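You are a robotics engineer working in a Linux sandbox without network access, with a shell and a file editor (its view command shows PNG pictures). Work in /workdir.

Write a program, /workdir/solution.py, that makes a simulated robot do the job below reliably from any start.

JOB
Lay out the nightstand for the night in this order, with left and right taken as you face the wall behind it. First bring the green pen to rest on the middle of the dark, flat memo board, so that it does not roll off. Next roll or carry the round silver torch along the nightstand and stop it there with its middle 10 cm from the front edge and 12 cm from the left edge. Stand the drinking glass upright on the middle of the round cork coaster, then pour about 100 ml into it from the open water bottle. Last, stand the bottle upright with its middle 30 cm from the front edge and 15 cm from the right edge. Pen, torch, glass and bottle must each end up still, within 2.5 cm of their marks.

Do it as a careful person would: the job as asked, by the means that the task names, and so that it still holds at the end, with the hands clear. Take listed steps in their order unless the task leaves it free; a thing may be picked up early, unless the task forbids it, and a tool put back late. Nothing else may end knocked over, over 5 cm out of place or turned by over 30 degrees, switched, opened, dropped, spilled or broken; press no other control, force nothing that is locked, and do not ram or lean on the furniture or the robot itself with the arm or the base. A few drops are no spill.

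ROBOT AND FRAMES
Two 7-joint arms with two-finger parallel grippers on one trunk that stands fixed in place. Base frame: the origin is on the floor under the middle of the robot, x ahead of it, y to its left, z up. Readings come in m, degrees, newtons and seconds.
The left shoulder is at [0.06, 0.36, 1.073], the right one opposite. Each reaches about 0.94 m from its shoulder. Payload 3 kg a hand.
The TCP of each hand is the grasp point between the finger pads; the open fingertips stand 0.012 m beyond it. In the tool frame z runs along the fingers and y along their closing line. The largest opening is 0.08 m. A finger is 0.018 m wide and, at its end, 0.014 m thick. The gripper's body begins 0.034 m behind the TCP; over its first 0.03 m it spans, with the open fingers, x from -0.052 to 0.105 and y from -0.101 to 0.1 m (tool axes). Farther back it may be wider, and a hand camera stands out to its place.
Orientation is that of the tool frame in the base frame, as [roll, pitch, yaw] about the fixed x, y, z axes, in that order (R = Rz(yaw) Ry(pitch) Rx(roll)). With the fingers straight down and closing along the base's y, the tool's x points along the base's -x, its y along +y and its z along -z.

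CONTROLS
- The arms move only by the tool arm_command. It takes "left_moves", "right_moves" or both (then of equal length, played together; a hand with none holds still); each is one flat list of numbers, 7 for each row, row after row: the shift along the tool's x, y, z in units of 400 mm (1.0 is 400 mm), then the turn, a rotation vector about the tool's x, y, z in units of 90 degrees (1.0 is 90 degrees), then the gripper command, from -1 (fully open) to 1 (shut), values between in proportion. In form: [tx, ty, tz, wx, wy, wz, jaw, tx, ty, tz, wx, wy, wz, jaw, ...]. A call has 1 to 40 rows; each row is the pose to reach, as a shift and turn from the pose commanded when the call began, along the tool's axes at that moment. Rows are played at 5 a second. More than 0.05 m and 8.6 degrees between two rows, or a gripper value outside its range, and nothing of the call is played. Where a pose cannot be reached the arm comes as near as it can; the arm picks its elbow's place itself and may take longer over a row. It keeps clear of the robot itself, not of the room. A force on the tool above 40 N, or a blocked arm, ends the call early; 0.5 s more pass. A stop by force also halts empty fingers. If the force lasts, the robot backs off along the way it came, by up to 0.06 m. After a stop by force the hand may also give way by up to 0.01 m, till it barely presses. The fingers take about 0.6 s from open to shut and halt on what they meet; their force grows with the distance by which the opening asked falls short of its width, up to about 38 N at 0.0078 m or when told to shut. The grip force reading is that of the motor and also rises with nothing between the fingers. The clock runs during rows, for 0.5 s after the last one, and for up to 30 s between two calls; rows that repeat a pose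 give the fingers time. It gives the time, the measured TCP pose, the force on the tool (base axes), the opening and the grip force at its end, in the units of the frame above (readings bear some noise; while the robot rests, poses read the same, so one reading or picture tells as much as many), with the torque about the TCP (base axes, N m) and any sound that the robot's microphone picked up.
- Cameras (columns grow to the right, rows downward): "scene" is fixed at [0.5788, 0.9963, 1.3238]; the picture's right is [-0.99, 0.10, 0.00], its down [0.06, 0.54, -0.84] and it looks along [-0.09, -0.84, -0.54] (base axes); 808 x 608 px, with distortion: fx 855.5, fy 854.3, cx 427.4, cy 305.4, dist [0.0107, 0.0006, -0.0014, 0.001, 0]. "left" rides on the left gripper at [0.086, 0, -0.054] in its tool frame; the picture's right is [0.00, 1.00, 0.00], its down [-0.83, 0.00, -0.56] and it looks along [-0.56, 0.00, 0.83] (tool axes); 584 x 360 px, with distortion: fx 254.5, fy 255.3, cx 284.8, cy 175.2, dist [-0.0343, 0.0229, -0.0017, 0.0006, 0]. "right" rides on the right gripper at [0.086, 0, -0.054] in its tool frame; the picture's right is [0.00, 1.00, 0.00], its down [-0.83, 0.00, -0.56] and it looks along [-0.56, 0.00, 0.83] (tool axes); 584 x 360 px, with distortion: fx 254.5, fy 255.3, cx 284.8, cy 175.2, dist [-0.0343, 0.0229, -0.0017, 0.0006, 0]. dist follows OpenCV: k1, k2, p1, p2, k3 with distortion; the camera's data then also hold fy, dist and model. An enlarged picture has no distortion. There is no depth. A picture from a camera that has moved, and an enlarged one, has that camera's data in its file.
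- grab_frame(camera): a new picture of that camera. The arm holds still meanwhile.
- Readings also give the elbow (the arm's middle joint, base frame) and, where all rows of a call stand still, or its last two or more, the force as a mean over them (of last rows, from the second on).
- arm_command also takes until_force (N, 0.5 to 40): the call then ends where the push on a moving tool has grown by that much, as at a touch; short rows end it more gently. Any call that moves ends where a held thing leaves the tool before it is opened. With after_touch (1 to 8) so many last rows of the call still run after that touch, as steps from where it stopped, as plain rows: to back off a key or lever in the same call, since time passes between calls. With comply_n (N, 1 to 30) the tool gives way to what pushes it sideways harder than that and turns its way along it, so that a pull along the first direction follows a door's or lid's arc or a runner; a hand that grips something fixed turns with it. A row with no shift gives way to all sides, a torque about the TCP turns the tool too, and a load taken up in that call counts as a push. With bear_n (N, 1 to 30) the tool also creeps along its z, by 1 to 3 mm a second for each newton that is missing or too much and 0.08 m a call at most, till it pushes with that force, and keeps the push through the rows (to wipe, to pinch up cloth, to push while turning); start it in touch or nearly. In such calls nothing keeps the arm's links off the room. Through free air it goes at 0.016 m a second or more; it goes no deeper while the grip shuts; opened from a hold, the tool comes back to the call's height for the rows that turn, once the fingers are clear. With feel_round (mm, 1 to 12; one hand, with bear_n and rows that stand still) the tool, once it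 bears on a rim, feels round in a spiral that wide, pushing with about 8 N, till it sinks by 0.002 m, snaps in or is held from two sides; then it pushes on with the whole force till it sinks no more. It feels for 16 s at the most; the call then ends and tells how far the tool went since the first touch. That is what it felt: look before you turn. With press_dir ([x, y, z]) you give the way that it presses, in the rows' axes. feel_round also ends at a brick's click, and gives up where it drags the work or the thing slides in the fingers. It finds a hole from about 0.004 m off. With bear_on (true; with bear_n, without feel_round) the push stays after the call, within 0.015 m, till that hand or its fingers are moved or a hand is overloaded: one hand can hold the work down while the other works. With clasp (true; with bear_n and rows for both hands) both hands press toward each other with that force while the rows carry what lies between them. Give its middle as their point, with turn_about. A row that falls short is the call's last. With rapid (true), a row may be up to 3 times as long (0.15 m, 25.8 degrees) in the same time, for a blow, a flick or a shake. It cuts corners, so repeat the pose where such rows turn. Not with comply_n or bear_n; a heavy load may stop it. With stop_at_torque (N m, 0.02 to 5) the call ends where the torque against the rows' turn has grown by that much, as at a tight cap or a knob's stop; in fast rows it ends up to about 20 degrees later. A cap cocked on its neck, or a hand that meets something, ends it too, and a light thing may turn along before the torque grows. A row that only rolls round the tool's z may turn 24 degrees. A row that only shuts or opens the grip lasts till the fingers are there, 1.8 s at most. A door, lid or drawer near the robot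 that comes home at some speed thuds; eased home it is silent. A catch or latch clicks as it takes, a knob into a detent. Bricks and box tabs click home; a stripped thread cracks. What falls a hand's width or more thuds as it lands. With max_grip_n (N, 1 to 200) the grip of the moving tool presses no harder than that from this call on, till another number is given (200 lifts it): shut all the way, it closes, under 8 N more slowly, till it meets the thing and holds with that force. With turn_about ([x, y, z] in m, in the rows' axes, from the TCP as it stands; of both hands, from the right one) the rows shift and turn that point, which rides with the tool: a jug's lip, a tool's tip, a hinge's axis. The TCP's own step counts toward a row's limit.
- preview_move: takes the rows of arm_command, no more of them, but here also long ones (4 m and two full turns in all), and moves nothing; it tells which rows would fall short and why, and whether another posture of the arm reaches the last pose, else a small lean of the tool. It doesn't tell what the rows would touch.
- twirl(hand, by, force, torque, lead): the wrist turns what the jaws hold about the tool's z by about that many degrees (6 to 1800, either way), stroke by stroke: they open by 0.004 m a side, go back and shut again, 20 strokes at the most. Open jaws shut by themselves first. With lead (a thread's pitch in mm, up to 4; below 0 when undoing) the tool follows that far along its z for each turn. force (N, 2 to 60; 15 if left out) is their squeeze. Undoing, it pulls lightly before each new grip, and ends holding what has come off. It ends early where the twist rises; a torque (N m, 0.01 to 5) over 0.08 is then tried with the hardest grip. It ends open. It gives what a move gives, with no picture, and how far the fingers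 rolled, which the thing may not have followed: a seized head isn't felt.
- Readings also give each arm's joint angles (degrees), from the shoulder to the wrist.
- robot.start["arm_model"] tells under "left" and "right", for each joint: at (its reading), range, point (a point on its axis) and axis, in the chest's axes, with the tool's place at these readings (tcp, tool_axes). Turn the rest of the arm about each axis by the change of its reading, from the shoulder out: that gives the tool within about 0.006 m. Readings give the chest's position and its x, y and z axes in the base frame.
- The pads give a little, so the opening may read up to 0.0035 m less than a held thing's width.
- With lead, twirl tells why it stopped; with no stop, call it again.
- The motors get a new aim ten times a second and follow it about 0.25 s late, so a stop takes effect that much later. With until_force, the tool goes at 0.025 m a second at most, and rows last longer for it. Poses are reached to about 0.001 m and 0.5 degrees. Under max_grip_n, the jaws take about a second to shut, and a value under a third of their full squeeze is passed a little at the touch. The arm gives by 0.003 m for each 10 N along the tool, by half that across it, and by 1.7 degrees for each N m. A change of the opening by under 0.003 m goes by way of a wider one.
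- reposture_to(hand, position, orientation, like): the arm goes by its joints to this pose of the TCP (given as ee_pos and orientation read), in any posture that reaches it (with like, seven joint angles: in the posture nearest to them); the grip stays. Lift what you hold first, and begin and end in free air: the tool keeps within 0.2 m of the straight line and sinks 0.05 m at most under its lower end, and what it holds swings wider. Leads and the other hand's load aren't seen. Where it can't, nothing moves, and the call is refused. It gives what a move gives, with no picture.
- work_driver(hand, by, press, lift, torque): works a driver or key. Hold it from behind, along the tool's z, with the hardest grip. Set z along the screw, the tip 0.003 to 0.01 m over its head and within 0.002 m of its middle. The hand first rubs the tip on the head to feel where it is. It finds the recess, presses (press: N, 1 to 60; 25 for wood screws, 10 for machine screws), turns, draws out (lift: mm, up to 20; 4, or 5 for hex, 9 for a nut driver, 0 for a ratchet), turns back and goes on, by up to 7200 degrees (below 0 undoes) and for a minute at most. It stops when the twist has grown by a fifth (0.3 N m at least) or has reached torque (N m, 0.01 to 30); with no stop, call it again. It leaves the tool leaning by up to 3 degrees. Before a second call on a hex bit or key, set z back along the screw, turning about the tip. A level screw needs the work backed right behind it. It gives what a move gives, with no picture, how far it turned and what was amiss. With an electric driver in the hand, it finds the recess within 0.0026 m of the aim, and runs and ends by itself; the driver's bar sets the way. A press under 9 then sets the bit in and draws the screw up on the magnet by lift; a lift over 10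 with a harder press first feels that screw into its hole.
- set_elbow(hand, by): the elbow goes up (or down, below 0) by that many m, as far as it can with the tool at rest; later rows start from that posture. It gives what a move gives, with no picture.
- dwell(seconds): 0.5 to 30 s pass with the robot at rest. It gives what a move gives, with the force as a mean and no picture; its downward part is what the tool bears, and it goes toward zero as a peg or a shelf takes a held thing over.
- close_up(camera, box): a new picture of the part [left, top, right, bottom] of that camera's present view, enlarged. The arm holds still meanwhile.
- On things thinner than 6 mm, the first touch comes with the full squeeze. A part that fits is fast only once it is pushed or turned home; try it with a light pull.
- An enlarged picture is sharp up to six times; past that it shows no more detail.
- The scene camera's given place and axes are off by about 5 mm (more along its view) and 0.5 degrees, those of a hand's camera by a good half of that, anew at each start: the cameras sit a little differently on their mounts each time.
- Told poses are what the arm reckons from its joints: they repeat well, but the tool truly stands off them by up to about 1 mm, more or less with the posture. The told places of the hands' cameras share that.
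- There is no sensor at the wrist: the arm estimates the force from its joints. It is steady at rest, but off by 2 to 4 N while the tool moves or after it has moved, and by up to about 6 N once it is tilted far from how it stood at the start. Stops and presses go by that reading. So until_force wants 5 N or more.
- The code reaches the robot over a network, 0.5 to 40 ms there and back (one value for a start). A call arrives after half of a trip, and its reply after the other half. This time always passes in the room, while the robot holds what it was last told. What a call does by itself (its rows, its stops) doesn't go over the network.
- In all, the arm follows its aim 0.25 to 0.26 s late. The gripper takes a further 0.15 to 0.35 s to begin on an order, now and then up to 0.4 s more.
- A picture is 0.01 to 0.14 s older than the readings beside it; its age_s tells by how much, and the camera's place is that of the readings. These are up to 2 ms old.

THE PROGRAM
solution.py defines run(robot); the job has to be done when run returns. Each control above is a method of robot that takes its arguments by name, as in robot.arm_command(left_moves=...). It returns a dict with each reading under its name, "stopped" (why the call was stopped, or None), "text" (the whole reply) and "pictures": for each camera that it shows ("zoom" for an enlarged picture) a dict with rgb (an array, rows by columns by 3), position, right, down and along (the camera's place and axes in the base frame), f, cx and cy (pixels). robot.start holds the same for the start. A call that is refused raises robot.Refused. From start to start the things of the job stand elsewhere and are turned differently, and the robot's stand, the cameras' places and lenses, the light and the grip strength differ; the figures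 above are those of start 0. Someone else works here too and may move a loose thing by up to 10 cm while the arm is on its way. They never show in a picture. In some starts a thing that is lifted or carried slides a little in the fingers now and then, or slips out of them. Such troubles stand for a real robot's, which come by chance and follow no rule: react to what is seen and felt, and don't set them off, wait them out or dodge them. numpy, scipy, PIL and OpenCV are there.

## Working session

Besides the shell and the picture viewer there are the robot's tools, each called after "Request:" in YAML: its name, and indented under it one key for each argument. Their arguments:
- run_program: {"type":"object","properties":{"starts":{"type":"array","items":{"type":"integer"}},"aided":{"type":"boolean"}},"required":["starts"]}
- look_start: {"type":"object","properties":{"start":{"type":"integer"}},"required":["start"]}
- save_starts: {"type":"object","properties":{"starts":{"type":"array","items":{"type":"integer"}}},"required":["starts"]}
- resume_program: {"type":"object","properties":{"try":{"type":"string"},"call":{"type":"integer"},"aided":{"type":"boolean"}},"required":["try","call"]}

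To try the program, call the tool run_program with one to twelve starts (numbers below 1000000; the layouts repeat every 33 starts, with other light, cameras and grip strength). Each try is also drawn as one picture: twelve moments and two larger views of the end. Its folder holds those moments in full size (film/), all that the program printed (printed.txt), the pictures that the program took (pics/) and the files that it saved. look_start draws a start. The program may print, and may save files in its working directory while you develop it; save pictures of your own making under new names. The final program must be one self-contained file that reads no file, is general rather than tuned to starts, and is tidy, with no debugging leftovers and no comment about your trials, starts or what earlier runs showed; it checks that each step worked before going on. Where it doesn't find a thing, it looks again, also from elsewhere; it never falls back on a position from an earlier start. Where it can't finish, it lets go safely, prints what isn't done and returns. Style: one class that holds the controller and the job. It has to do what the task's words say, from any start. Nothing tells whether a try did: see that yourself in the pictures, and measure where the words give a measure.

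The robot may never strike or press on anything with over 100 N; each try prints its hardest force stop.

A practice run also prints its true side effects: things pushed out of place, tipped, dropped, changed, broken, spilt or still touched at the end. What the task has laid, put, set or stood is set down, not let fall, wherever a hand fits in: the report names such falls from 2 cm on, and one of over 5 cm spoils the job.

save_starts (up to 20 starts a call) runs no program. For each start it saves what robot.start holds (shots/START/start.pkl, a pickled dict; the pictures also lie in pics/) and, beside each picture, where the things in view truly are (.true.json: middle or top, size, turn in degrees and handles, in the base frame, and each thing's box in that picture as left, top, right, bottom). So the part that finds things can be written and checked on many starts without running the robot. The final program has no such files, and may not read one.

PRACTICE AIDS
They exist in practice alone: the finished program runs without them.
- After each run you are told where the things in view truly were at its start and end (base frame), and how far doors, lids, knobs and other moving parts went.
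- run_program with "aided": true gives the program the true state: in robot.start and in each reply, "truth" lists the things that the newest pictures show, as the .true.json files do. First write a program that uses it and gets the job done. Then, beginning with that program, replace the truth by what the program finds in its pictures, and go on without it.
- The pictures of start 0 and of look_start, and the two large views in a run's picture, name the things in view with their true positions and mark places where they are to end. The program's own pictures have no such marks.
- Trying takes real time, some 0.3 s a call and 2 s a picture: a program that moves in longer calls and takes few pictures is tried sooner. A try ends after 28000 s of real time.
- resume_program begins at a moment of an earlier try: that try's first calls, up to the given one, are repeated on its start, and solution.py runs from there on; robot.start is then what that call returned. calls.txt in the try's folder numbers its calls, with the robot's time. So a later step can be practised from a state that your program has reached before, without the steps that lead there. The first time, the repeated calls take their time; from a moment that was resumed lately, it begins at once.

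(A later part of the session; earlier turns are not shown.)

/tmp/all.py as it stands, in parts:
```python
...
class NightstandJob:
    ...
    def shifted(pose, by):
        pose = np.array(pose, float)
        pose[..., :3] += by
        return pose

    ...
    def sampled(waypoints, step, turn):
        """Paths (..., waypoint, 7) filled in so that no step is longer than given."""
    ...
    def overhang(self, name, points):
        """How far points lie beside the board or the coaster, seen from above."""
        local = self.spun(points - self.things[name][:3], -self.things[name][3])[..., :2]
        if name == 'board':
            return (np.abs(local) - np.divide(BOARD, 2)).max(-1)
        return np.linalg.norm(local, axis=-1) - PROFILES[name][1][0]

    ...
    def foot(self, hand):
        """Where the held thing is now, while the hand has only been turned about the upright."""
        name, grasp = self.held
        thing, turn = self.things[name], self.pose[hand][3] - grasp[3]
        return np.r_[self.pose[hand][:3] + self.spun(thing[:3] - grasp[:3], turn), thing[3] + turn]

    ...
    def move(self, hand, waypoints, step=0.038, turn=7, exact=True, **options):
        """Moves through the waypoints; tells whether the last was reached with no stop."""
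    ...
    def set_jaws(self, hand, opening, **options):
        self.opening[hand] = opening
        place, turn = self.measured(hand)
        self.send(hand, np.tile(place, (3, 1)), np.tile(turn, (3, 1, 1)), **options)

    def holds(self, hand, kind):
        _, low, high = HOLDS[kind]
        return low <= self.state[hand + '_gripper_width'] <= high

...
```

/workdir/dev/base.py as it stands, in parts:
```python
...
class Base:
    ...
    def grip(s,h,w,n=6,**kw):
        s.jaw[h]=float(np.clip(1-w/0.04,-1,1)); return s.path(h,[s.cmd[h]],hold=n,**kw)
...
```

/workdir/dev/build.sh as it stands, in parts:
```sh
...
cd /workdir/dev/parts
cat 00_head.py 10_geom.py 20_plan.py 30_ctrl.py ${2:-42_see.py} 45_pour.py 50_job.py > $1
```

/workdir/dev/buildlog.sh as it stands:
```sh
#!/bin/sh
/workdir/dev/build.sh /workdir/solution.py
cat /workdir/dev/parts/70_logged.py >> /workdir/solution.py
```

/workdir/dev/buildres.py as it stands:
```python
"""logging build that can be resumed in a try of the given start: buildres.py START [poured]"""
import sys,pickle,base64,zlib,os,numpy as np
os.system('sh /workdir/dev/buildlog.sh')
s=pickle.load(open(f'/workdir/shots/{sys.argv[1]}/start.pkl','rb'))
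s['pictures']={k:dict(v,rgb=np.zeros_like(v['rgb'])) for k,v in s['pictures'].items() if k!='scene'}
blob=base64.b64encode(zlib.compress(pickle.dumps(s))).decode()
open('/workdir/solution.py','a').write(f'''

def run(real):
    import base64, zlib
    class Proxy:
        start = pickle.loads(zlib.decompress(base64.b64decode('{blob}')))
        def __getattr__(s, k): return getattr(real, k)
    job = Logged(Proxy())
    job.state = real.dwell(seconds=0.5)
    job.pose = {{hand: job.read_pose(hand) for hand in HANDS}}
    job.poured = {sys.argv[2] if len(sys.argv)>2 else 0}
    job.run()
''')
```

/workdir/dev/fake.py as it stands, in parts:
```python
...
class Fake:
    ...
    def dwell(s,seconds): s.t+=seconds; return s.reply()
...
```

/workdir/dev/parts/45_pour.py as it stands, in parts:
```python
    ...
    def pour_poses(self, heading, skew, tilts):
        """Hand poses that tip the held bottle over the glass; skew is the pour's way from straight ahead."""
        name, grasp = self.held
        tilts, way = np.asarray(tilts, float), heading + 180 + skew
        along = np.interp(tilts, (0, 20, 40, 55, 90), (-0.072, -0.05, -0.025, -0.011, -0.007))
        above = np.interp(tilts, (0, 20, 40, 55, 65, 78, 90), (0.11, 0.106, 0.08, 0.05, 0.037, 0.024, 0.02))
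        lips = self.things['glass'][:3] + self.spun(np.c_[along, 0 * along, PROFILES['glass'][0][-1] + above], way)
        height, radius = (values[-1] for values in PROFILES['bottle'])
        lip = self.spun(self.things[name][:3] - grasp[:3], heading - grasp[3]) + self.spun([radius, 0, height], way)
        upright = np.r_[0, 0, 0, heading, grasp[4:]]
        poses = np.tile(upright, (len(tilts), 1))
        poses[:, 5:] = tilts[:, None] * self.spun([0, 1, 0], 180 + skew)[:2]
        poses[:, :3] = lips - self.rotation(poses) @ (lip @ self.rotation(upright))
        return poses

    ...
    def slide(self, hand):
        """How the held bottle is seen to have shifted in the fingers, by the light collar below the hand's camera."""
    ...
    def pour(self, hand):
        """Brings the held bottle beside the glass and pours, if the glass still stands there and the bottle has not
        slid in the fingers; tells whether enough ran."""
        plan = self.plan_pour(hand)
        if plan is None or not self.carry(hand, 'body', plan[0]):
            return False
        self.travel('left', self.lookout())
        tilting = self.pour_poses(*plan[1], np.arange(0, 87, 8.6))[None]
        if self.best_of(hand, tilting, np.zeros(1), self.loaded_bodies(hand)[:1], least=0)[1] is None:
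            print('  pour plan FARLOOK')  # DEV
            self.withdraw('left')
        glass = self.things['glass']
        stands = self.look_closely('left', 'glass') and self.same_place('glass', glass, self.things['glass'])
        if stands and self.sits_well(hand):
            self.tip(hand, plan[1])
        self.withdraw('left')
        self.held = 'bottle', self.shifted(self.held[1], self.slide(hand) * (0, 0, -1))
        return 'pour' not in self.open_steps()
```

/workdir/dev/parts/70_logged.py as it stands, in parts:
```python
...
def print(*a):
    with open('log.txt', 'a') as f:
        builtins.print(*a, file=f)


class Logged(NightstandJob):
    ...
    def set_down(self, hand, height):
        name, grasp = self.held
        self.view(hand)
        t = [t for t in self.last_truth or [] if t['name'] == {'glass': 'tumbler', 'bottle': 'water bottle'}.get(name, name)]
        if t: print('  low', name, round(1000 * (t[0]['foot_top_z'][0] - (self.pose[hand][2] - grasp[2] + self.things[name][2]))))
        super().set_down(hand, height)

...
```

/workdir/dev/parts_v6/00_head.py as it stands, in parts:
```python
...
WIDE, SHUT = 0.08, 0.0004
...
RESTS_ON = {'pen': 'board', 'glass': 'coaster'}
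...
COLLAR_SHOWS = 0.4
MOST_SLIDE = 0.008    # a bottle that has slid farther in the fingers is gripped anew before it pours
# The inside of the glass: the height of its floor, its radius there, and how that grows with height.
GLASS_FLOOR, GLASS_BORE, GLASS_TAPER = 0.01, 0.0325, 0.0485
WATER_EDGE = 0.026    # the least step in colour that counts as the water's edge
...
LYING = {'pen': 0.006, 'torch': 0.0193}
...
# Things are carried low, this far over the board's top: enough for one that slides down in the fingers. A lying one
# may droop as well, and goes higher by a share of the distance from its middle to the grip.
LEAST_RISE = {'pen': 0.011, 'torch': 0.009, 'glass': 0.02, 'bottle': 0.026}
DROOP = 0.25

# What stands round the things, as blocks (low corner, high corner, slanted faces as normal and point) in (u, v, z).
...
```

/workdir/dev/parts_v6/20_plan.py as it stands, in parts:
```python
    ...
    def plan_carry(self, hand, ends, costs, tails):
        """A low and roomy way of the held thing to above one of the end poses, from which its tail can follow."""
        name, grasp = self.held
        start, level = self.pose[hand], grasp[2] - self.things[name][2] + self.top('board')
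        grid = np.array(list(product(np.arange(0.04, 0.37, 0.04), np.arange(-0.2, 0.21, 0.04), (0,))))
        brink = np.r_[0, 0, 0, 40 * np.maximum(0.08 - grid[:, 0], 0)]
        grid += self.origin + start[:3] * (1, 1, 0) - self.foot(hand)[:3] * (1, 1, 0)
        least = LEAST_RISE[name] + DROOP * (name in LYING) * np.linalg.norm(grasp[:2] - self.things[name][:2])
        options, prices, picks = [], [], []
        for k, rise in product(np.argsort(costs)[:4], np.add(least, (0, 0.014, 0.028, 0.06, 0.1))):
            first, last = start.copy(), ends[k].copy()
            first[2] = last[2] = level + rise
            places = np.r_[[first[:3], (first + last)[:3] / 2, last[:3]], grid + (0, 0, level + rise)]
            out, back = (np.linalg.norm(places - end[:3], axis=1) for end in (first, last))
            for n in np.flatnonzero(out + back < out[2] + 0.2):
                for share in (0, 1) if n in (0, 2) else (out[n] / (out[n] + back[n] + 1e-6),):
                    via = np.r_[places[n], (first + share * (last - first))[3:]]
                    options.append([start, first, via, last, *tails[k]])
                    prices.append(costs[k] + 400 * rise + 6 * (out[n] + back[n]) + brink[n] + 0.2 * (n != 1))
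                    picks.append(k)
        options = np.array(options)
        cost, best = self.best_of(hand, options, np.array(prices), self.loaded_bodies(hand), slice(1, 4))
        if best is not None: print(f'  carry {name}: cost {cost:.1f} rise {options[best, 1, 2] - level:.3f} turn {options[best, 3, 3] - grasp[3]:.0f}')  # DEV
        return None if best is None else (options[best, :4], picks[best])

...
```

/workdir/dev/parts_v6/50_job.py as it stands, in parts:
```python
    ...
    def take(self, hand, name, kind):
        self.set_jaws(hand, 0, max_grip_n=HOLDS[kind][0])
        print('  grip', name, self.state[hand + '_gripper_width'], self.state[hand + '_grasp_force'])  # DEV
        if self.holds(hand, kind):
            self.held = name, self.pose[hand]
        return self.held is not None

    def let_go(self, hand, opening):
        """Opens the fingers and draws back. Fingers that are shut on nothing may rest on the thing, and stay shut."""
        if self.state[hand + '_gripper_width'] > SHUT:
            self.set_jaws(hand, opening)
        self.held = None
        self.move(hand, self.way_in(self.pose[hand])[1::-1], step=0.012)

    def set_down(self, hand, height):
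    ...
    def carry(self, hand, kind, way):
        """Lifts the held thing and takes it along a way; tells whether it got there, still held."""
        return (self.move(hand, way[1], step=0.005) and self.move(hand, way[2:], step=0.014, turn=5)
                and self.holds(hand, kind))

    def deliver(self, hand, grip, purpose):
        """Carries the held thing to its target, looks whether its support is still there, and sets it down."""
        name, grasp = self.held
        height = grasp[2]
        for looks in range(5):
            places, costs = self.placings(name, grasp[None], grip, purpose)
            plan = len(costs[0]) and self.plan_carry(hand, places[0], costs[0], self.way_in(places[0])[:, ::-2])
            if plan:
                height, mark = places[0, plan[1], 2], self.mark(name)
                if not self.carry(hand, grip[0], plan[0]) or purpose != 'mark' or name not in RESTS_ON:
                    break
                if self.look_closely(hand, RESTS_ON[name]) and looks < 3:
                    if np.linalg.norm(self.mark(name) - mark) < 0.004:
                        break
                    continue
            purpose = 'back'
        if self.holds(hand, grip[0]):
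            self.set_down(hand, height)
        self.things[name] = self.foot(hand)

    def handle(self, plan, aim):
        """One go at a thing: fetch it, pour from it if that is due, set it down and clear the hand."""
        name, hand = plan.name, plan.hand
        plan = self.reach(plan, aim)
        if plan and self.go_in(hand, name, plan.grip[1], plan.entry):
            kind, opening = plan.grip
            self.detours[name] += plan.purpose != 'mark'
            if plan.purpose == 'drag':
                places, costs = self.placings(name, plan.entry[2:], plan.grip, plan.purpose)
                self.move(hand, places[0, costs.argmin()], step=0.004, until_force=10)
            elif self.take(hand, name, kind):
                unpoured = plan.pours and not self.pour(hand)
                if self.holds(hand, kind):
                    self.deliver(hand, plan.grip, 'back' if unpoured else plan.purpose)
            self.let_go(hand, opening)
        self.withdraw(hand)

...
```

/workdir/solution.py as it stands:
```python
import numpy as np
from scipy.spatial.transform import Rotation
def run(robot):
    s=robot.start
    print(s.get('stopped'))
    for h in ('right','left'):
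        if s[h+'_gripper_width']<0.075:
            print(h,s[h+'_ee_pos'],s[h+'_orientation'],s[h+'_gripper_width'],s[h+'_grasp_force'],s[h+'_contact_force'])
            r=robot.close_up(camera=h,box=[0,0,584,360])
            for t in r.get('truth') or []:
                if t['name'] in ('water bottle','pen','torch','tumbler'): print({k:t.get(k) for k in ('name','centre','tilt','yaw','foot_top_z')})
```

Request:
resume_program:
  try: "031_start50028"
  call: 20
  aided: true

```text
start 50028: the program ran to its end; ended at 25 s after 1 calls; force stops 1, the hardest at 40 N; side effects: none; picture: runs/039_start50028/film.png
truly, at the start (base frame, m): pen middle [0.456, 0.107, 0.555], turned -90.0 degrees; memo board middle [0.54, -0.2, 0.554], turned 0.0 degrees; torch middle [0.427, -0.165, 0.572], turned -90.0 degrees; nightstand top top [0.59, -0.023, 0.55], turned -90.0 degrees; tumbler middle [0.686, -0.151, 0.596], turned -7.0 degrees; coaster middle [0.615, -0.025, 0.553], turned -6.0 degrees; water bottle middle [0.764, -0.051, 0.637], turned 161.0 degrees; do-not-disturb switch middle [0.792, 0.146, 0.823], turned to -3.5 degrees (shut -4.0, open 4.0); make-up-room switch middle [0.792, 0.112, 0.823], turned to -3.5 degrees (shut -4.0, open 4.0); left lamp switch middle [0.792, 0.06, 0.823], turned to -3.5 degrees (shut -4.0, open 4.0); right lamp switch middle [0.792, 0.026, 0.823], turned to -3.5 degrees (shut -4.0, open 4.0); telephone handset middle [0.681, 0.161, 0.602], turned -90.0 degrees; telephone key star middle [0.628, 0.114, 0.583], slid to -0.0 (shut 0.0, open 0.002); telephone key 7 middle [0.646, 0.114, 0.585], slid to -0.0 (shut 0.0, open 0.002); telephone redial key middle [0.606, 0.111, 0.581], slid to -0.0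 (shut 0.0, open 0.002); telephone key 4 middle [0.663, 0.114, 0.587], slid to -0.0 (shut 0.0, open 0.002)
truly, at the end (base frame, m): pen middle [0.456, 0.109, 0.555], turned -90.0 degrees; memo board middle [0.54, -0.2, 0.554], turned 0.0 degrees; torch middle [0.427, -0.165, 0.572], turned -90.0 degrees; nightstand top top [0.59, -0.023, 0.55], turned -90.0 degrees; tumbler middle [0.686, -0.151, 0.596], turned -7.0 degrees; coaster middle [0.615, -0.025, 0.553], turned -6.0 degrees; water bottle middle [0.764, -0.051, 0.637], turned 161.0 degrees; telephone redial key middle [0.606, 0.111, 0.581], slid to -0.0 (shut 0.0, open 0.002); telephone speaker key middle [0.606, 0.074, 0.581], slid to -0.0 (shut 0.0, open 0.002); telephone key star middle [0.628, 0.114, 0.583], slid to -0.0 (shut 0.0, open 0.002); telephone key 0 middle [0.628, 0.096, 0.583], slid to -0.0 (shut 0.0, open 0.002); telephone key hash middle [0.628, 0.077, 0.583], slid to -0.0 (shut 0.0, open 0.002); telephone key 7 middle [0.646, 0.114, 0.585], slid to -0.0 (shut 0.0, open 0.002); telephone key 8 middle [0.646, 0.096, 0.585], slid to -0.0 (shut 0.0, open 0.002); telephone mute key middle [0.64, 0.058, 0.585], slid to -0.0 (shut 0.0, open 0.002); telephone key 9 middle [0.646, 0.077, 0.585], slid to -0.0 (shut 0.0, open 0.002)
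truly, parts that move: do-not-disturb switch turns from -4 (shut) to 4 (open) degrees: -3.5 at the start, -3.5 to -3.5 on the way, -3.5 at the end; make-up-room switch turns from -4 (shut) to 4 (open) degrees: -3.5 at the start, -3.5 to -3.5 on the way, -3.5 at the end; left lamp switch turns from -4 (shut) to 4 (open) degrees: -3.5 at the start, -3.5 to -3.5 on the way, -3.5 at the end; right lamp switch turns from -4 (shut) to 4 (open) degrees: -3.5 at the start, -3.5 to -3.5 on the way, -3.5 at the end; telephone key star slides from 0 (shut) to 2 (open) mm: -0 at the start, -0 to -0 on the way, -0 at the end; telephone key 7 slides from 0 (shut) to 2 (open) mm: -0 at the start, -0 to -0 on the way, -0 at the end; telephone redial key slides from 0 (shut) to 2 (open) mm: -0 at the start, -0 to -0 on the way, -0 at the end; telephone key 4 slides from 0 (shut) to 2 (open) mm: -0 at the start, -0 to -0 on the way, -0 at the end
stopped in row 1 (right hand): the force on the tool passed its limit at 40 N (the readings are from after the stop); the commanded pose is now the measured one
right [0.4573, 0.108, 0.5645] [-179.9, 0.1, -89.3] 0.009 21.5 [0.1, -0.3, 4.2]
{'name': 'pen', 'centre': [0.456, 0.109, 0.555], 'tilt': 1, 'yaw': -90.0, 'foot_top_z': [0.55, 0.56]}
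{'name': 'torch', 'centre': [0.427, -0.165, 0.572], 'tilt': 0, 'yaw': -90.0, 'foot_top_z': [0.55, 0.594]}
{'name': 'tumbler', 'centre': [0.686, -0.151, 0.596], 'tilt': 0, 'yaw': -7.0, 'foot_top_z': [0.55, 0.642]}
{'name': 'water bottle', 'centre': [0.764, -0.051, 0.637], 'tilt': 0, 'yaw': 161.0, 'foot_top_z': [0.55, 0.725]}
```

```bash
cd /workdir && cp -r dev/parts dev/parts_v7 && python3 - <<'P'
def sub(p,a,b):
    p='/workdir/dev/parts/'+p; s=open(p).read(); assert s.count(a)==1,(p,a,s.count(a)); open(p,'w').write(s.replace(a,b))
sub('50_job.py','''        return (self.move(hand, way[1], step=0.005) and self.move(hand, way[2:], step=0.014, turn=5)
                and self.holds(hand, kind))
''','''        if not self.move(hand, way[1], step=0.005):
            return False
        if kind == 'body':
            return all(self.carry_leg(hand, end) for end in self.sampled(way[1:], LEG, 10))
        return self.holds(hand, kind) and self.move(hand, way[2:], step=0.014, turn=5) and self.holds(hand, kind)

    def carry_leg(self, hand, end):
        """Takes the bottle a short way on; tells whether it still sits as it did. One that slides down is caught by
        its shoulder, and dragging would topple it: the hand goes back over its foot, stands it there and opens."""
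        (name, grasp), start = self.held, self.pose[hand]
        moved = self.move(hand, end, step=LEG / 2, turn=5, exact=False)
        if self.holds(hand, 'body'):
            sunk = -self.slide(hand)[2]
            if sunk < MOST_SLIDE:
                return moved
            self.held = name, self.shifted(grasp, (0, 0, sunk))
        elif self.state[hand + '_gripper_width'] > SHUT:
            print('  shoulder', self.state[hand + '_gripper_width'])  # DEV
            self.move(hand, (start + self.pose[hand]) / 2, step=0.004)
            self.set_down(hand, grasp[2])
            self.set_jaws(hand, WIDE)
        return False
''')
sub('50_job.py','''        name, grasp = self.held
        height = grasp[2]
        for looks in range(5):
            places,''','''        height = self.held[1][2]
        for looks in range(5):
            name, grasp = self.held
            places,''')
sub('50_job.py','''                if not self.carry(hand, grip[0], plan[0]) or purpose != 'mark' or name not in RESTS_ON:
                    break
''','''                arrived = self.carry(hand, grip[0], plan[0])
                if self.held[1][2] > grasp[2]:    # it has slid, and needs a higher way
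                    continue
                if not arrived or purpose != 'mark' or name not in RESTS_ON:
                    break
''')
sub('50_job.py','''            self.set_down(hand, height)
        self.things[name] = self.foot(hand)
''','''            self.set_down(hand, height)
''')
sub('50_job.py','''if unpoured else plan.purpose)
''','''if unpoured else plan.purpose)
                self.things[name] = self.foot(hand)
''')
sub('45_pour.py','''        self.held = 'bottle', self.shifted(self.held[1], self.slide(hand) * (0, 0, -1))
''','')
sub('00_head.py','''before it pours
''','''before it pours
LEG = 0.024    # how far a bottle that is held by its body is carried between two looks at it
''')
P
python3 dev/buildres.py 50012 >/dev/null; grep -n "low_" dev/parts/70_logged.py; sed -n 1,8p dev/parts/05_log.py
```

```text
import builtins


def print(*a):
    with open('log.txt', 'a') as f:
        builtins.print(*a, file=f)
```

Request:
save_starts:
  starts: [50031]

```text
shots/50031: start.pkl, pics/000_scene.true.json, pics/000_right.true.json, pics/000_left.true.json
```

```bash
cd /workdir && python3 dev/buildres.py 50031 && python3 -c "import ast;ast.parse(open('solution.py').read())"
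```

```text
(no output)
```

Request:
resume_program:
  try: "031_start50031"
  call: 97
  aided: true

```text
start 50031: the program ran to its end; ended at 331 s after 124 calls; force stops 0; side effects: none; picture: runs/041_start50031/film.png
truly, at the start (base frame, m): pen middle [0.596, 0.143, 0.555], turned -90.0 degrees; memo board middle [0.59, -0.15, 0.554], turned 0.0 degrees; torch middle [0.496, -0.095, 0.572], turned -90.0 degrees; nightstand top top [0.64, 0.027, 0.55], turned -90.0 degrees; tumbler middle [0.81, -0.056, 0.596], turned 11.0 degrees; coaster middle [0.64, 0.01, 0.553], turned -90.0 degrees; water bottle middle [0.759, 0.051, 0.637], turned -102.0 degrees; tote bag middle [0.536, -0.588, 0.724]; do-not-disturb switch middle [0.842, 0.196, 0.823], turned to -3.5 degrees (shut -4.0, open 4.0); make-up-room switch middle [0.842, 0.162, 0.823], turned to -3.5 degrees (shut -4.0, open 4.0); left lamp switch middle [0.842, 0.11, 0.823], turned to -3.5 degrees (shut -4.0, open 4.0); right lamp switch middle [0.842, 0.076, 0.823], turned to -3.5 degrees (shut -4.0, open 4.0); earbud case middle [0.394, -0.553, 0.582], turned -152.0 degrees; telephone redial key middle [0.656, 0.161, 0.581], slid to -0.0 (shut 0.0, open 0.002); telephone key star middle [0.678, 0.164, 0.583], slid to -0.0 (shut 0.0, open 0.002); telephone handset middle [0.731, 0.211, 0.602], turned -90.0 degrees
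truly, at the end (base frame, m): pen middle [0.59, -0.151, 0.562], turned -121.0 degrees; memo board middle [0.591, -0.15, 0.554], turned -1.0 degrees; torch middle [0.542, 0.18, 0.572], turned -85.0 degrees; nightstand top top [0.64, 0.027, 0.55], turned -90.0 degrees; tumbler middle [0.64, 0.009, 0.602], turned 25.0 degrees; coaster middle [0.64, 0.01, 0.553], turned -90.0 degrees; water bottle middle [0.74, -0.101, 0.637], turned -97.0 degrees; do-not-disturb switch middle [0.842, 0.196, 0.823], turned to -3.5 degrees (shut -4.0, open 4.0); make-up-room switch middle [0.842, 0.162, 0.823], turned to -3.5 degrees (shut -4.0, open 4.0); left lamp switch middle [0.842, 0.11, 0.823], turned to -3.5 degrees (shut -4.0, open 4.0); right lamp switch middle [0.842, 0.076, 0.823], turned to -3.5 degrees (shut -4.0, open 4.0); tote bag middle [0.536, -0.588, 0.724]; master switch middle [0.842, 0.007, 0.823], turned to 3.5 degrees (shut -4.0, open 4.0); left pillow middle [0.734, 0.608, 0.721]
truly, parts that move: do-not-disturb switch turns from -4 (shut) to 4 (open) degrees: -3.5 at the start, -3.5 to -3.5 on the way, -3.5 at the end; make-up-room switch turns from -4 (shut) to 4 (open) degrees: -3.5 at the start, -3.5 to -3.5 on the way, -3.5 at the end; left lamp switch turns from -4 (shut) to 4 (open) degrees: -3.5 at the start, -3.5 to -3.5 on the way, -3.5 at the end; right lamp switch turns from -4 (shut) to 4 (open) degrees: -3.5 at the start, -3.5 to -3.5 on the way, -3.5 at the end; telephone redial key slides from 0 (shut) to 2 (open) mm: -0 at the start, -0 to -0 on the way, -0 at the end; telephone key star slides from 0 (shut) to 2 (open) mm: -0 at the start, -0 to -0 on the way, -0 at the end; master switch turns from -4 (shut) to 4 (open) degrees: 3.5 at the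 start, 3.5 to 3.5 on the way, 3.5 at the end; telephone speaker key slides from 0 (shut) to 2 (open) mm: -0 at the start, -0 to -0 on the way, -0 at the end
```

```bash
cd /workdir && python3 dev/lg.py 040_start50031
```

```text
(no output)
```

```bash
cd /workdir && python3 dev/lg.py 041_start50031
```

```text
## 041_start50031
 cal0.63 cal0.58 {origin [-0.1, -0.5]}
t=186 pour Rbody4 N(bot 1,-1,0 q98) Rbody2 s98 s24 s33 g55.0 c13 P[162,58]g10e20v20 {shoulder 0.048} ih[-35,0,27] low-33 T e34/47.8 [coa 1,1,0 q54 #15]
t=214 pour Rbody5 N(bot 1,-1,0 q98) Rbody4 s98 s37 s30 g54.9 c13 P[162,58]g10e21v20 ih[-8,0,9] C[-2,0,-2].69 C[-2,0,-2].67 C[-2,0,-2].68 C[-2,0,-2].65 C[-2,0,-2].71 C[-1,0,-2].69 C[-2,0,-2].68 N(gla -1,5,0 q54 #27) C[-2,0,-2].71 C[-1,0,0].49 w24/52/4@71.0 w40/50/8@75.0 w75/44/8@79.0 w99/46/9@81.3 w98/57/9 c13 C[-2,0,-2].64 C[-2,0,-2].66 C[-2,0,-2].69 C[-2,0,-2].70 C[-2,0,-2].69 C[-1,0,-2].67 C[-1,0,-2].71 C[-1,0,-2].66 C[-2,0,-2].67 C[-2,0,0].63 low0 T e1/54.9 [coa 1,1,0 q53 #47]
t=331 END {Done; the glass holds about 98 ml.}
```

```bash
cd /workdir && python3 dev/buildres.py 50031 && cat >> solution.py <<'P'


_leg, _carry = Logged.carry_leg, Logged.carry
Logged.n_carry = Logged.n_leg = 0
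SLACK = {(2, 3), (3, 4), (5, 3), (6, 5)}

def carry(self, hand, kind, way):
    self.n_carry += kind == 'body'
    self.n_leg = 0
    return _carry(self, hand, kind, way)

def carry_leg(self, hand, end):
    self.n_leg += 1
    if (self.n_carry, self.n_leg) in SLACK:
        move = self.move
        def slack(hand, end, **kw):
            del self.move
            self.opening[hand] = 0.058
            self.set_jaws(hand, 0.058)
            self.set_jaws(hand, 0)
            print('  SLACK', self.n_carry, self.n_leg, self.state[hand + '_gripper_width'])
            return move(hand, end, **kw)
        self.move = slack
    return _leg(self, hand, end)

Logged.carry, Logged.carry_leg = carry, carry_leg
P
python3 -c "import ast;ast.parse(open('solution.py').read())"
```

```text
(no output)
```

Request:
resume_program:
  try: "031_start50031"
  call: 97
  aided: true

```text
start 50031: the program ran to its end; ended at 307 s after 105 calls; force stops 0; side effects: water tipped; spilled 110 ml or g; water was dropped, not set down; something was spilt; water bottle was let fall 8 cm into its place; picture: runs/042_start50031/film.png
truly, at the start (base frame, m): pen middle [0.596, 0.143, 0.555], turned -90.0 degrees; memo board middle [0.59, -0.15, 0.554], turned 0.0 degrees; torch middle [0.496, -0.095, 0.572], turned -90.0 degrees; nightstand top top [0.64, 0.027, 0.55], turned -90.0 degrees; tumbler middle [0.81, -0.056, 0.596], turned 11.0 degrees; coaster middle [0.64, 0.01, 0.553], turned -90.0 degrees; water bottle middle [0.759, 0.051, 0.637], turned -102.0 degrees; tote bag middle [0.536, -0.588, 0.724]; do-not-disturb switch middle [0.842, 0.196, 0.823], turned to -3.5 degrees (shut -4.0, open 4.0); make-up-room switch middle [0.842, 0.162,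 0.823], turned to -3.5 degrees (shut -4.0, open 4.0); left lamp switch middle [0.842, 0.11, 0.823], turned to -3.5 degrees (shut -4.0, open 4.0); right lamp switch middle [0.842, 0.076, 0.823], turned to -3.5 degrees (shut -4.0, open 4.0); earbud case middle [0.394, -0.553, 0.582], turned -152.0 degrees; telephone redial key middle [0.656, 0.161, 0.581], slid to -0.0 (shut 0.0, open 0.002); telephone key star middle [0.678, 0.164, 0.583], slid to -0.0 (shut 0.0, open 0.002); telephone handset middle [0.731, 0.211, 0.602], turned -90.0 degrees
truly, at the end (base frame, m): pen middle [0.611, -0.16, 0.562], turned -66.0 degrees; memo board middle [0.59, -0.15, 0.554], turned 0.0 degrees; torch middle [0.542, 0.18, 0.572], turned -85.0 degrees; nightstand top top [0.64, 0.027, 0.55], turned -90.0 degrees; tumbler middle [0.64, 0.009, 0.602], turned 25.0 degrees; coaster middle [0.64, 0.01, 0.553], turned -90.0 degrees; water bottle middle [0.732, -0.063, 0.578], turned -90.0 degrees; do-not-disturb switch middle [0.842, 0.196, 0.823], turned to -3.5 degrees (shut -4.0, open 4.0); make-up-room switch middle [0.842, 0.162, 0.823], turned to -3.5 degrees (shut -4.0, open 4.0); left lamp switch middle [0.842, 0.11, 0.823], turned to -3.5 degrees (shut -4.0, open 4.0); tote bag middle [0.536, -0.588, 0.724]; right lamp switch middle [0.842, 0.076, 0.823], turned to -3.5 degrees (shut -4.0, open 4.0); master switch middle [0.842, 0.007, 0.823], turned to 3.5 degrees (shut -4.0, open 4.0); left pillow middle [0.734, 0.608, 0.721]
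truly, parts that move: do-not-disturb switch turns from -4 (shut) to 4 (open) degrees: -3.5 at the start, -3.5 to -3.5 on the way, -3.5 at the end; make-up-room switch turns from -4 (shut) to 4 (open) degrees: -3.5 at the start, -3.5 to -3.5 on the way, -3.5 at the end; left lamp switch turns from -4 (shut) to 4 (open) degrees: -3.5 at the start, -3.5 to -3.5 on the way, -3.5 at the end; right lamp switch turns from -4 (shut) to 4 (open) degrees: -3.5 at the start, -3.5 to -3.5 on the way, -3.5 at the end; telephone redial key slides from 0 (shut) to 2 (open) mm: -0 at the start, -0 to -0 on the way, -0 at the end; telephone key star slides from 0 (shut) to 2 (open) mm: -0 at the start, -0 to -0 on the way, -0 at the end; master switch turns from -4 (shut) to 4 (open) degrees: 3.5 at the start, 3.5 to 3.5 on the way, 3.5 at the end; telephone mute key slides from 0 (shut) to 2 (open) mm: -0 at the start, -0 to -0 on the way, -0 at the end
```

```bash
cd /workdir && R=$(ls runs | tail -1); python3 dev/lg.py $R; grep inhand runs/$R/log.txt | grep -v "tilt [0-2]$" | uniq | head -20; cp dev/final_v4.py solution.py
```

```text
## 042_start50031
 cal0.62 cal0.6 {origin [-0.6, -0.8]}
t=182 pour Rbody4 N(bot 1,-1,0 q98) Rbody2 s97 s34 s38 g55.0 c13 P[162,58]g10e20v20 ih[-9,1,8] C[-1,0,-2].60 C[0,0,-2].65 C[0,0,-2].62 C[0,0,-2].65 C[0,0,-2].64 C[0,0,-2].63 C[0,0,-2].61 N(gla 0,6,0 q54 #20) C[0,0,-2].62 C[0,-1,-2].50 w24/56/2@71.0 w40/50/7@75.0 w75/45/12@79.0 w99/50/8@81.2 w96/65/11 c12 C[-1,0,-2].64 C[-1,0,-2].66 {SLACK 2 3 0.0519} ih[-30,0,21] C[0,0,-26].90 c11 C[0,0,0].87 C[1,-1,0].84 C[0,0,-2].80 {SLACK 3 4 0.0} {MOVED pen [0.021, -0.009, 0.0, 55.0] tilt 179} {MOVED bottle [0.0, 0.0, 0.0, 0.0] tilt 90} {MOVED bottle [0.0, 0.0, 0.0, 0.0] tilt 90} {MOVED bottle [0.0, 0.0, 0.0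, 0.0] tilt 90} {MOVED bottle [0.0, 0.0, 0.0, 0.0] tilt 90} {MOVED bottle [0.0, 0.0, 0.0, 0.0] tilt 90} [coa 0,1,0 q50 #35] [pen 0,-1,-3 q40* #35] [bot -177,192,0 q21* #35] [pen 1,-1,-4 q35 #37] [bot -101,75,0 q29* #37] [bot -101,77,0 q24 #39]
t=307 pen {Not done: pen, bottle (not found: bottle).} {Not seen at the last look: bottle}
  inhand bottle [-9.0, 0.0, 9.0] tilt 45
  inhand bottle [-9.0, 0.0, 9.0] tilt 65
  inhand bottle [-9.0, -0.0, 8.0] tilt 69
  inhand bottle [-9.0, 0.0, 9.0] tilt 73
  inhand bottle [-9.0, -0.0, 8.0] tilt 76
```

```bash
cd /workdir && python3 - <<'P'
def sub(p,a,b):
    p='/workdir/dev/parts/'+p; s=open(p).read(); assert s.count(a)==1,(p,a,s.count(a)); open(p,'w').write(s.replace(a,b))
sub('50_job.py','''            self.held = name, self.shifted(grasp, (0, 0, sunk))
''','''            self.held, self.sunk = (name, self.shifted(grasp, (0, 0, sunk))), self.sunk + sunk
''')
sub('50_job.py','''            self.held = name, self.pose[hand]
''','''            self.held, self.sunk = (name, self.pose[hand]), 0.0
''')
sub('50_job.py','''    # it has slid, and needs a higher way''','''    # it has slid, and needs a new way''')
sub('00_head.py','''        self.held = None
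''','''        self.held = None
        self.sunk = 0.0
''')
sub('00_head.py','''# may droop as well, and goes higher by a share of the distance from its middle to the grip.
LEAST_RISE = {'pen': 0.011, 'torch': 0.009, 'glass': 0.02, 'bottle': 0.026}
DROOP = 0.25
''','''# may droop as well, and goes higher by a share of the distance from its middle to the grip. One that is seen to have
# slid has less hold to spare, and goes lower by as much, down to a bare gap.
LEAST_RISE = {'pen': 0.011, 'torch': 0.009, 'glass': 0.02, 'bottle': 0.026}
DROOP, BARE_GAP = 0.25, 0.005
''')
sub('20_plan.py','''        least = LEAST_RISE[name] + DROOP * (name in LYING) * np.linalg.norm(grasp[:2] - self.things[name][:2])
''','''        least = (max(LEAST_RISE[name] - self.sunk, BARE_GAP)
                 + DROOP * (name in LYING) * np.linalg.norm(grasp[:2] - self.things[name][:2]))
''')
P
cat > dev/slack.py <<'P'


_leg, _carry = Logged.carry_leg, Logged.carry
Logged.n_carry = Logged.n_leg = 0

def carry(self, hand, kind, way):
    self.n_carry += kind == 'body'
    self.n_leg = 0
    return _carry(self, hand, kind, way)

def carry_leg(self, hand, end):
    self.n_leg += 1
    if (self.n_carry, self.n_leg) in SLACK:
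        move = self.move
        def slack(hand, end, **kw):
            del self.move
            self.set_jaws(hand, 0.058)
            self.set_jaws(hand, 0)
            print('  SLACK', self.n_carry, self.n_leg, self.state[hand + '_gripper_width'], (self.foot(hand)[:3] - self.origin).round(3), round(float(self.overhang('board', self.foot(hand)[:3])), 3))
            return move(hand, end, **kw)
        self.move = slack
    return _leg(self, hand, end)

Logged.carry, Logged.carry_leg = carry, carry_leg
P
python3 dev/buildres.py 50031 && cat dev/slack.py >> solution.py && echo "SLACK = {(1, 4), (2, 2), (3, 2), (4, 4), (6, 3), (7, 3)}" >> solution.py; python3 -c "import ast;ast.parse(open('solution.py').read())"
```

```text
(no output)
```

Request:
resume_program:
  try: "031_start50031"
  call: 97
  aided: true

```text
start 50031: the program ran to its end; ended at 235 s after 54 calls; force stops 0; side effects: water tipped; spilled 216 ml or g; water was dropped, not set down; something was spilt; water bottle was let fall 6 cm into its place; picture: runs/043_start50031/film.png
truly, at the start (base frame, m): pen middle [0.596, 0.143, 0.555], turned -90.0 degrees; memo board middle [0.59, -0.15, 0.554], turned 0.0 degrees; torch middle [0.496, -0.095, 0.572], turned -90.0 degrees; nightstand top top [0.64, 0.027, 0.55], turned -90.0 degrees; tumbler middle [0.81, -0.056, 0.596], turned 11.0 degrees; coaster middle [0.64, 0.01, 0.553], turned -90.0 degrees; water bottle middle [0.759, 0.051, 0.637], turned -102.0 degrees; tote bag middle [0.536, -0.588, 0.724]; do-not-disturb switch middle [0.842, 0.196, 0.823], turned to -3.5 degrees (shut -4.0, open 4.0); make-up-room switch middle [0.842, 0.162, 0.823], turned to -3.5 degrees (shut -4.0, open 4.0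); left lamp switch middle [0.842, 0.11, 0.823], turned to -3.5 degrees (shut -4.0, open 4.0); right lamp switch middle [0.842, 0.076, 0.823], turned to -3.5 degrees (shut -4.0, open 4.0); earbud case middle [0.394, -0.553, 0.582], turned -152.0 degrees; telephone redial key middle [0.656, 0.161, 0.581], slid to -0.0 (shut 0.0, open 0.002); telephone key star middle [0.678, 0.164, 0.583], slid to -0.0 (shut 0.0, open 0.002); telephone handset middle [0.731, 0.211, 0.602], turned -90.0 degrees
truly, at the end (base frame, m): pen middle [0.493, -0.221, 0.554], turned -39.0 degrees; memo board middle [0.582, -0.151, 0.554], turned 3.0 degrees; torch middle [0.542, 0.18, 0.572], turned -85.0 degrees; nightstand top top [0.64, 0.027, 0.55], turned -90.0 degrees; tumbler middle [0.64, 0.009, 0.602], turned 25.0 degrees; coaster middle [0.64, 0.01, 0.553], turned -90.0 degrees; water bottle middle [0.722, -0.101, 0.578], turned -94.0 degrees; do-not-disturb switch middle [0.842, 0.196, 0.823], turned to -3.5 degrees (shut -4.0, open 4.0); make-up-room switch middle [0.842, 0.162, 0.823], turned to -3.5 degrees (shut -4.0, open 4.0); left lamp switch middle [0.842, 0.11, 0.823], turned to -3.5 degrees (shut -4.0, open 4.0); right lamp switch middle [0.842, 0.076, 0.823], turned to -3.5 degrees (shut -4.0, open 4.0); tote bag middle [0.536, -0.588, 0.724]; master switch middle [0.842, 0.007, 0.823], turned to 3.5 degrees (shut -4.0, open 4.0); left pillow middle [0.734, 0.608, 0.721]
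truly, parts that move: do-not-disturb switch turns from -4 (shut) to 4 (open) degrees: -3.5 at the start, -3.5 to -3.5 on the way, -3.5 at the end; make-up-room switch turns from -4 (shut) to 4 (open) degrees: -3.5 at the start, -3.5 to -3.5 on the way, -3.5 at the end; left lamp switch turns from -4 (shut) to 4 (open) degrees: -3.5 at the start, -3.5 to -3.5 on the way, -3.5 at the end; right lamp switch turns from -4 (shut) to 4 (open) degrees: -3.5 at the start, -3.5 to -3.5 on the way, -3.5 at the end; telephone redial key slides from 0 (shut) to 2 (open) mm: -0 at the start, -0 to -0 on the way, -0 at the end; telephone key star slides from 0 (shut) to 2 (open) mm: -0 at the start, -0 to -0 on the way, -0 at the end; master switch turns from -4 (shut) to 4 (open) degrees: 3.5 at the start, 3.5 to 3.5 on the way, 3.5 at the end; telephone mute key slides from 0 (shut) to 2 (open) mm: -0 at the start, -0 to -0 on the way, -0 at the end
```

```bash
cd /workdir && R=$(ls runs | tail -1); python3 dev/lg.py $R; grep inhand runs/$R/log.txt | grep -v "tilt [0-2]$" | uniq | head -20; cp dev/final_v4.py solution.py
```

```text
## 043_start50031
 cal0.62 cal0.6 {origin [-0.4, -0.5]} [coa 1,1,0 q54* #6] [pen 1,1,0 q51 #8]
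t=185 pour Rbody4 N(bot 1,-1,0 q98) Rbody2 s97 s31 s32 g55.0 c13 P[162,58]g10e20v20 ih[-9,0,8] C[-1,0,-2].68 C[-1,0,-2].68 C[-1,0,-2].68 {SLACK 1 4 0.0 [ 0.207 -0.124  0.583] 0.001} {MOVED pen [-0.097, -0.07, -0.007, 82.0] tilt 54} {MOVED board [-0.009, -0.001, 0.0, 4.0] tilt 0} {MOVED bottle [0.0, 0.0, 0.0, 0.0] tilt 90} {MOVED bottle [0.0, -0.001, 0.0, 0.0] tilt 90} {MOVED bottle [0.0, 0.0, 0.0, 0.0] tilt 90} {MOVED bottle [0.0, 0.0, 0.0, 0.0] tilt 90} {MOVED bottle [0.0, 0.0, 0.0, 0.0] tilt 90} [coa 1,2,0 q54 #17] [bot -167,229,0 q22* #17] [bot -168,231,0 q13 #19] [bot -171,266,0 q26* #21]
t=235 pen {Not done: pen, pour, bottle (not found: bottle).} {Not seen at the last look: bottle}
```

```bash
cd /workdir && cat runs/02[0-9]*/log.txt runs/01[6-8]*/log.txt 2>/dev/null | grep "pour plan \[" | awk '{print $3,$4}' | sort | uniq -c | sort -rn | tr '\n' ' '; echo; for r in 008_start57 010_start111 016_start183 012_start155 016_start169 017_start220 011_start117; do python3 dev/lg.py $r 2>/dev/null | grep "left the tool" | cut -c1-170; done
python3 - <<'P'
s=open('/workdir/dev/slack.py').read()
a=s.index("            self.set_jaws(hand, 0.058)"); b=s.index("        self.move = slack")
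s=s[:a]+'''            move(hand, (self.pose[hand] + end) / 2, **dict(kw, max_grip_n=1))
            self.state = self.robot.dwell(seconds=0.5)
            w = self.state[hand + '_gripper_width'], self.state[hand + '_grasp_force']
            done = move(hand, end, **dict(kw, max_grip_n=40))
            print('  SLACK', self.n_carry, self.n_leg, w, self.state[hand + '_gripper_width'], (self.foot(hand)[:3] - self.origin).round(3), round(float(self.overhang('board', self.foot(hand)[:3])), 3))
            return done
'''+s[b:]
open('/workdir/dev/slack.py','w').write(s)
P
python3 dev/buildres.py 50031 && cat dev/slack.py >> solution.py && echo "SLACK = {(1, 4), (2, 2), (3, 3), (4, 5), (6, 3), (7, 3)}" >> solution.py; python3 -c "import ast;ast.parse(open('solution.py').read())"
```

```text
     12 [174, 58]       3 [186, 65]       3 [162, 50]       2 [198, 65]       2 [186, 58]       2 [186, 50]       2 [174, 65]       2 [174, 50]       2 [162, 65]       2 [162, 58]       1 [162, 72] 
t=5 pen Rn12 Rn11 g8.0 c5 STOP<right row 9 (right hand): the held thing left the tool [ 0.0106  0.2476 -0.0004] [1.4, -2.4, -0.4]> {MOVED pen [-0.001, 0.048, -0.018, 0.0]
t=33 pen R2 N(pen -1,1,1 q88) R0 g8.8 c3 STOP<right row 12 (right hand): the held thing left the tool [-0.0329  0.0602  0.0006] [-1.7, -0.1, 0.2]>
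t=113 pen R7 N(pen -2,-1,0 q91) R6 s91 s88 s85 g8.5 c11 STOP<right row 20 (right hand): the held thing left the tool [-0.004  -0.0031  0.0023] [-1.2, -1.0, 0.2]> {MOVED b
t=54 torch L2 N(tor 1,-5,1 q78 #14) L1 s75 s67 s76(2,-8,0 #17) g28.6 c5 STOP<left row 10 (left hand): the held thing left the tool [-0.0055 -0.0195 -0.0008] [-0.9, -0.7, 
t=6 pen L2 N(pen 1,-2,0 q98) L1 s98 s93 s80 g9.0 c5 STOP<left row 17 (left hand): the held thing left the tool [-0.0309  0.0302  0.0009] [-0.6, -1.2, -1.0]>
t=122 pour Lneck/bottle-aside8 N(bot 2,0,0 q99) Lneck/bottle-aside6 s99 s95 s90 g31.8 c11 STOP<left row 9 (left hand): the held thing left the tool [ 0.0267  0.0493 -0.  
t=46 pen L2 N(pen 2,1,0 q98) L1 s99 s72 s65 g8.8 c6^45 STOP<left row 19 (left hand): the held thing left the tool [-0.0753 -0.0172  0.0008] [-0.1, 0.1, -0.9]> [pen 93,-23
```

Request:
resume_program:
  try: "031_start50031"
  call: 97
  aided: true

```text
start 50031: the program ran to its end; ended at 412 s after 180 calls; force stops 0; side effects: none; picture: runs/044_start50031/film.png
truly, at the start (base frame, m): pen middle [0.596, 0.143, 0.555], turned -90.0 degrees; memo board middle [0.59, -0.15, 0.554], turned 0.0 degrees; torch middle [0.496, -0.095, 0.572], turned -90.0 degrees; nightstand top top [0.64, 0.027, 0.55], turned -90.0 degrees; tumbler middle [0.81, -0.056, 0.596], turned 11.0 degrees; coaster middle [0.64, 0.01, 0.553], turned -90.0 degrees; water bottle middle [0.759, 0.051, 0.637], turned -102.0 degrees; tote bag middle [0.536, -0.588, 0.724]; do-not-disturb switch middle [0.842, 0.196, 0.823], turned to -3.5 degrees (shut -4.0, open 4.0); make-up-room switch middle [0.842, 0.162, 0.823], turned to -3.5 degrees (shut -4.0, open 4.0); left lamp switch middle [0.842, 0.11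, 0.823], turned to -3.5 degrees (shut -4.0, open 4.0); right lamp switch middle [0.842, 0.076, 0.823], turned to -3.5 degrees (shut -4.0, open 4.0); earbud case middle [0.394, -0.553, 0.582], turned -152.0 degrees; telephone redial key middle [0.656, 0.161, 0.581], slid to -0.0 (shut 0.0, open 0.002); telephone key star middle [0.678, 0.164, 0.583], slid to -0.0 (shut 0.0, open 0.002); telephone handset middle [0.731, 0.211, 0.602], turned -90.0 degrees
truly, at the end (base frame, m): pen middle [0.59, -0.151, 0.562], turned -121.0 degrees; memo board middle [0.591, -0.15, 0.554], turned -1.0 degrees; torch middle [0.542, 0.18, 0.572], turned -85.0 degrees; nightstand top top [0.64, 0.027, 0.55], turned -90.0 degrees; tumbler middle [0.64, 0.009, 0.602], turned 25.0 degrees; coaster middle [0.64, 0.01, 0.553], turned -90.0 degrees; water bottle middle [0.741, -0.101, 0.637], turned -102.0 degrees; do-not-disturb switch middle [0.842, 0.196, 0.823], turned to -3.5 degrees (shut -4.0, open 4.0); make-up-room switch middle [0.842, 0.162, 0.823], turned to -3.5 degrees (shut -4.0, open 4.0); left lamp switch middle [0.842, 0.11, 0.823], turned to -3.5 degrees (shut -4.0, open 4.0); tote bag middle [0.536, -0.588, 0.724]; right lamp switch middle [0.842, 0.076, 0.823], turned to -3.5 degrees (shut -4.0, open 4.0); master switch middle [0.842, 0.007, 0.823], turned to 3.5 degrees (shut -4.0, open 4.0); left pillow middle [0.734, 0.608, 0.721]
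truly, parts that move: do-not-disturb switch turns from -4 (shut) to 4 (open) degrees: -3.5 at the start, -3.5 to -3.5 on the way, -3.5 at the end; make-up-room switch turns from -4 (shut) to 4 (open) degrees: -3.5 at the start, -3.5 to -3.5 on the way, -3.5 at the end; left lamp switch turns from -4 (shut) to 4 (open) degrees: -3.5 at the start, -3.5 to -3.5 on the way, -3.5 at the end; right lamp switch turns from -4 (shut) to 4 (open) degrees: -3.5 at the start, -3.5 to -3.5 on the way, -3.5 at the end; telephone redial key slides from 0 (shut) to 2 (open) mm: -0 at the start, -0 to -0 on the way, -0 at the end; telephone key star slides from 0 (shut) to 2 (open) mm: -0 at the start, -0 to -0 on the way, -0 at the end; master switch turns from -4 (shut) to 4 (open) degrees: 3.5 at the start, 3.5 to 3.5 on the way, 3.5 at the end; telephone mute key slides from 0 (shut) to 2 (open) mm: -0 at the start, -0 to -0 on the way, -0 at the end
```

```bash
cd /workdir && R=$(ls runs | tail -1); python3 dev/lg.py $R; grep inhand runs/$R/log.txt | grep -v "tilt [0-2]$" | uniq | head -20; cp dev/final_v4.py solution.py
```

```text
## 044_start50031
 cal0.62 cal0.6 {origin [-0.4, -0.5]} [pen 1,1,0 q51 #8]
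t=183 pour Rbody4 N(bot 1,-1,0 q98) Rbody2 s97 s30 s24 g55.0 c13 P[162,58]g10e20v20 ih[-27,0,22] C[-3,2,-24].81 c2 C[-3,2,2].81 {SLACK 2 2 (0.0533, 33.7) 0.0533 [ 0.242 -0.152  0.562] 0.036} C[-3,2,0].80 C[-3,2,2].80 low0 T e1/53.2 [coa 1,1,0 q52 #19] [pen 1,1,0 q54 #19]
t=215 pour Rbody5 N(bot 1,0,0 q98) Rbody3 s98 s31 s30 g55.3 c13 P[162,58]g10e20v20 ih[-17,0,13] C[0,0,-12].71 c6 C[0,0,0].71 C[0,0,0].71 C[0,0,0].72 low1 T e-1/55.3 [coa 1,2,0 q52 #30]
t=254 pour Rbody5 N(bot 1,-1,0 q98) Rbody3 s98 s33 s33 g55.1 c13 P[162,58]g10e20v20 ih[-23,0,16] C[1,0,-18].72 c3 C[1,0,0].72 C[1,0,0].72 {SLACK 6 3 (0.0549, 34.2) 0.0549 [ 0.246 -0.149  0.565] 0.04} C[1,0,0].72 low2 T e-0/54.9 [coa 1,1,0 q53 #41]
t=293 pour Rbody5 N(bot 0,-1,0 q98) Rbody3 s98 s42 s31 g54.6 c13 P[162,65]g10e18v20 ih[-8,0,8] C[-1,0,-4].65 C[-1,1,-2].69 {SLACK 7 3 (0.0547, 3.5) 0.0545 [ 0.212 -0.123  0.583] 0.006} C[-1,1,-2].66 C[-1,1,-2].63 C[-1,0,-4].67 C[-1,0,-4].69 C[-1,0,-4].66 N(gla 0,5,0 q53 #53) C[-1,1,-2].64 C[-1,-1,-2].50 w27/58/6@71.0 w40/56/3@75.0 w74/43/11@79.0 w102/50/5@81.4 w100/59/7 c12 C[-3,1,-2].72 C[-2,1,-2].73 ih[-8,0,11] C[-2,1,-2].75 C[-2,1,-2].73 C[-2,1,-2].77 C[-2,1,-2].75 C[-2,0,-4].74 C[-2,1,-2].69 C[-3,1,-2].72 C[-1,1,-2].68 low-2 T e2/54.0
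t=412 END {Done; the glass holds about 100 ml.}
  inhand bottle [-9.0, 0.0, 9.0] tilt 45
  inhand bottle [-9.0, 0.0, 9.0] tilt 65
  inhand bottle [-8.0, -0.0, 10.0] tilt 69
  inhand bottle [-9.0, 0.0, 10.0] tilt 73
  inhand bottle [-9.0, 0.0, 10.0] tilt 75
```

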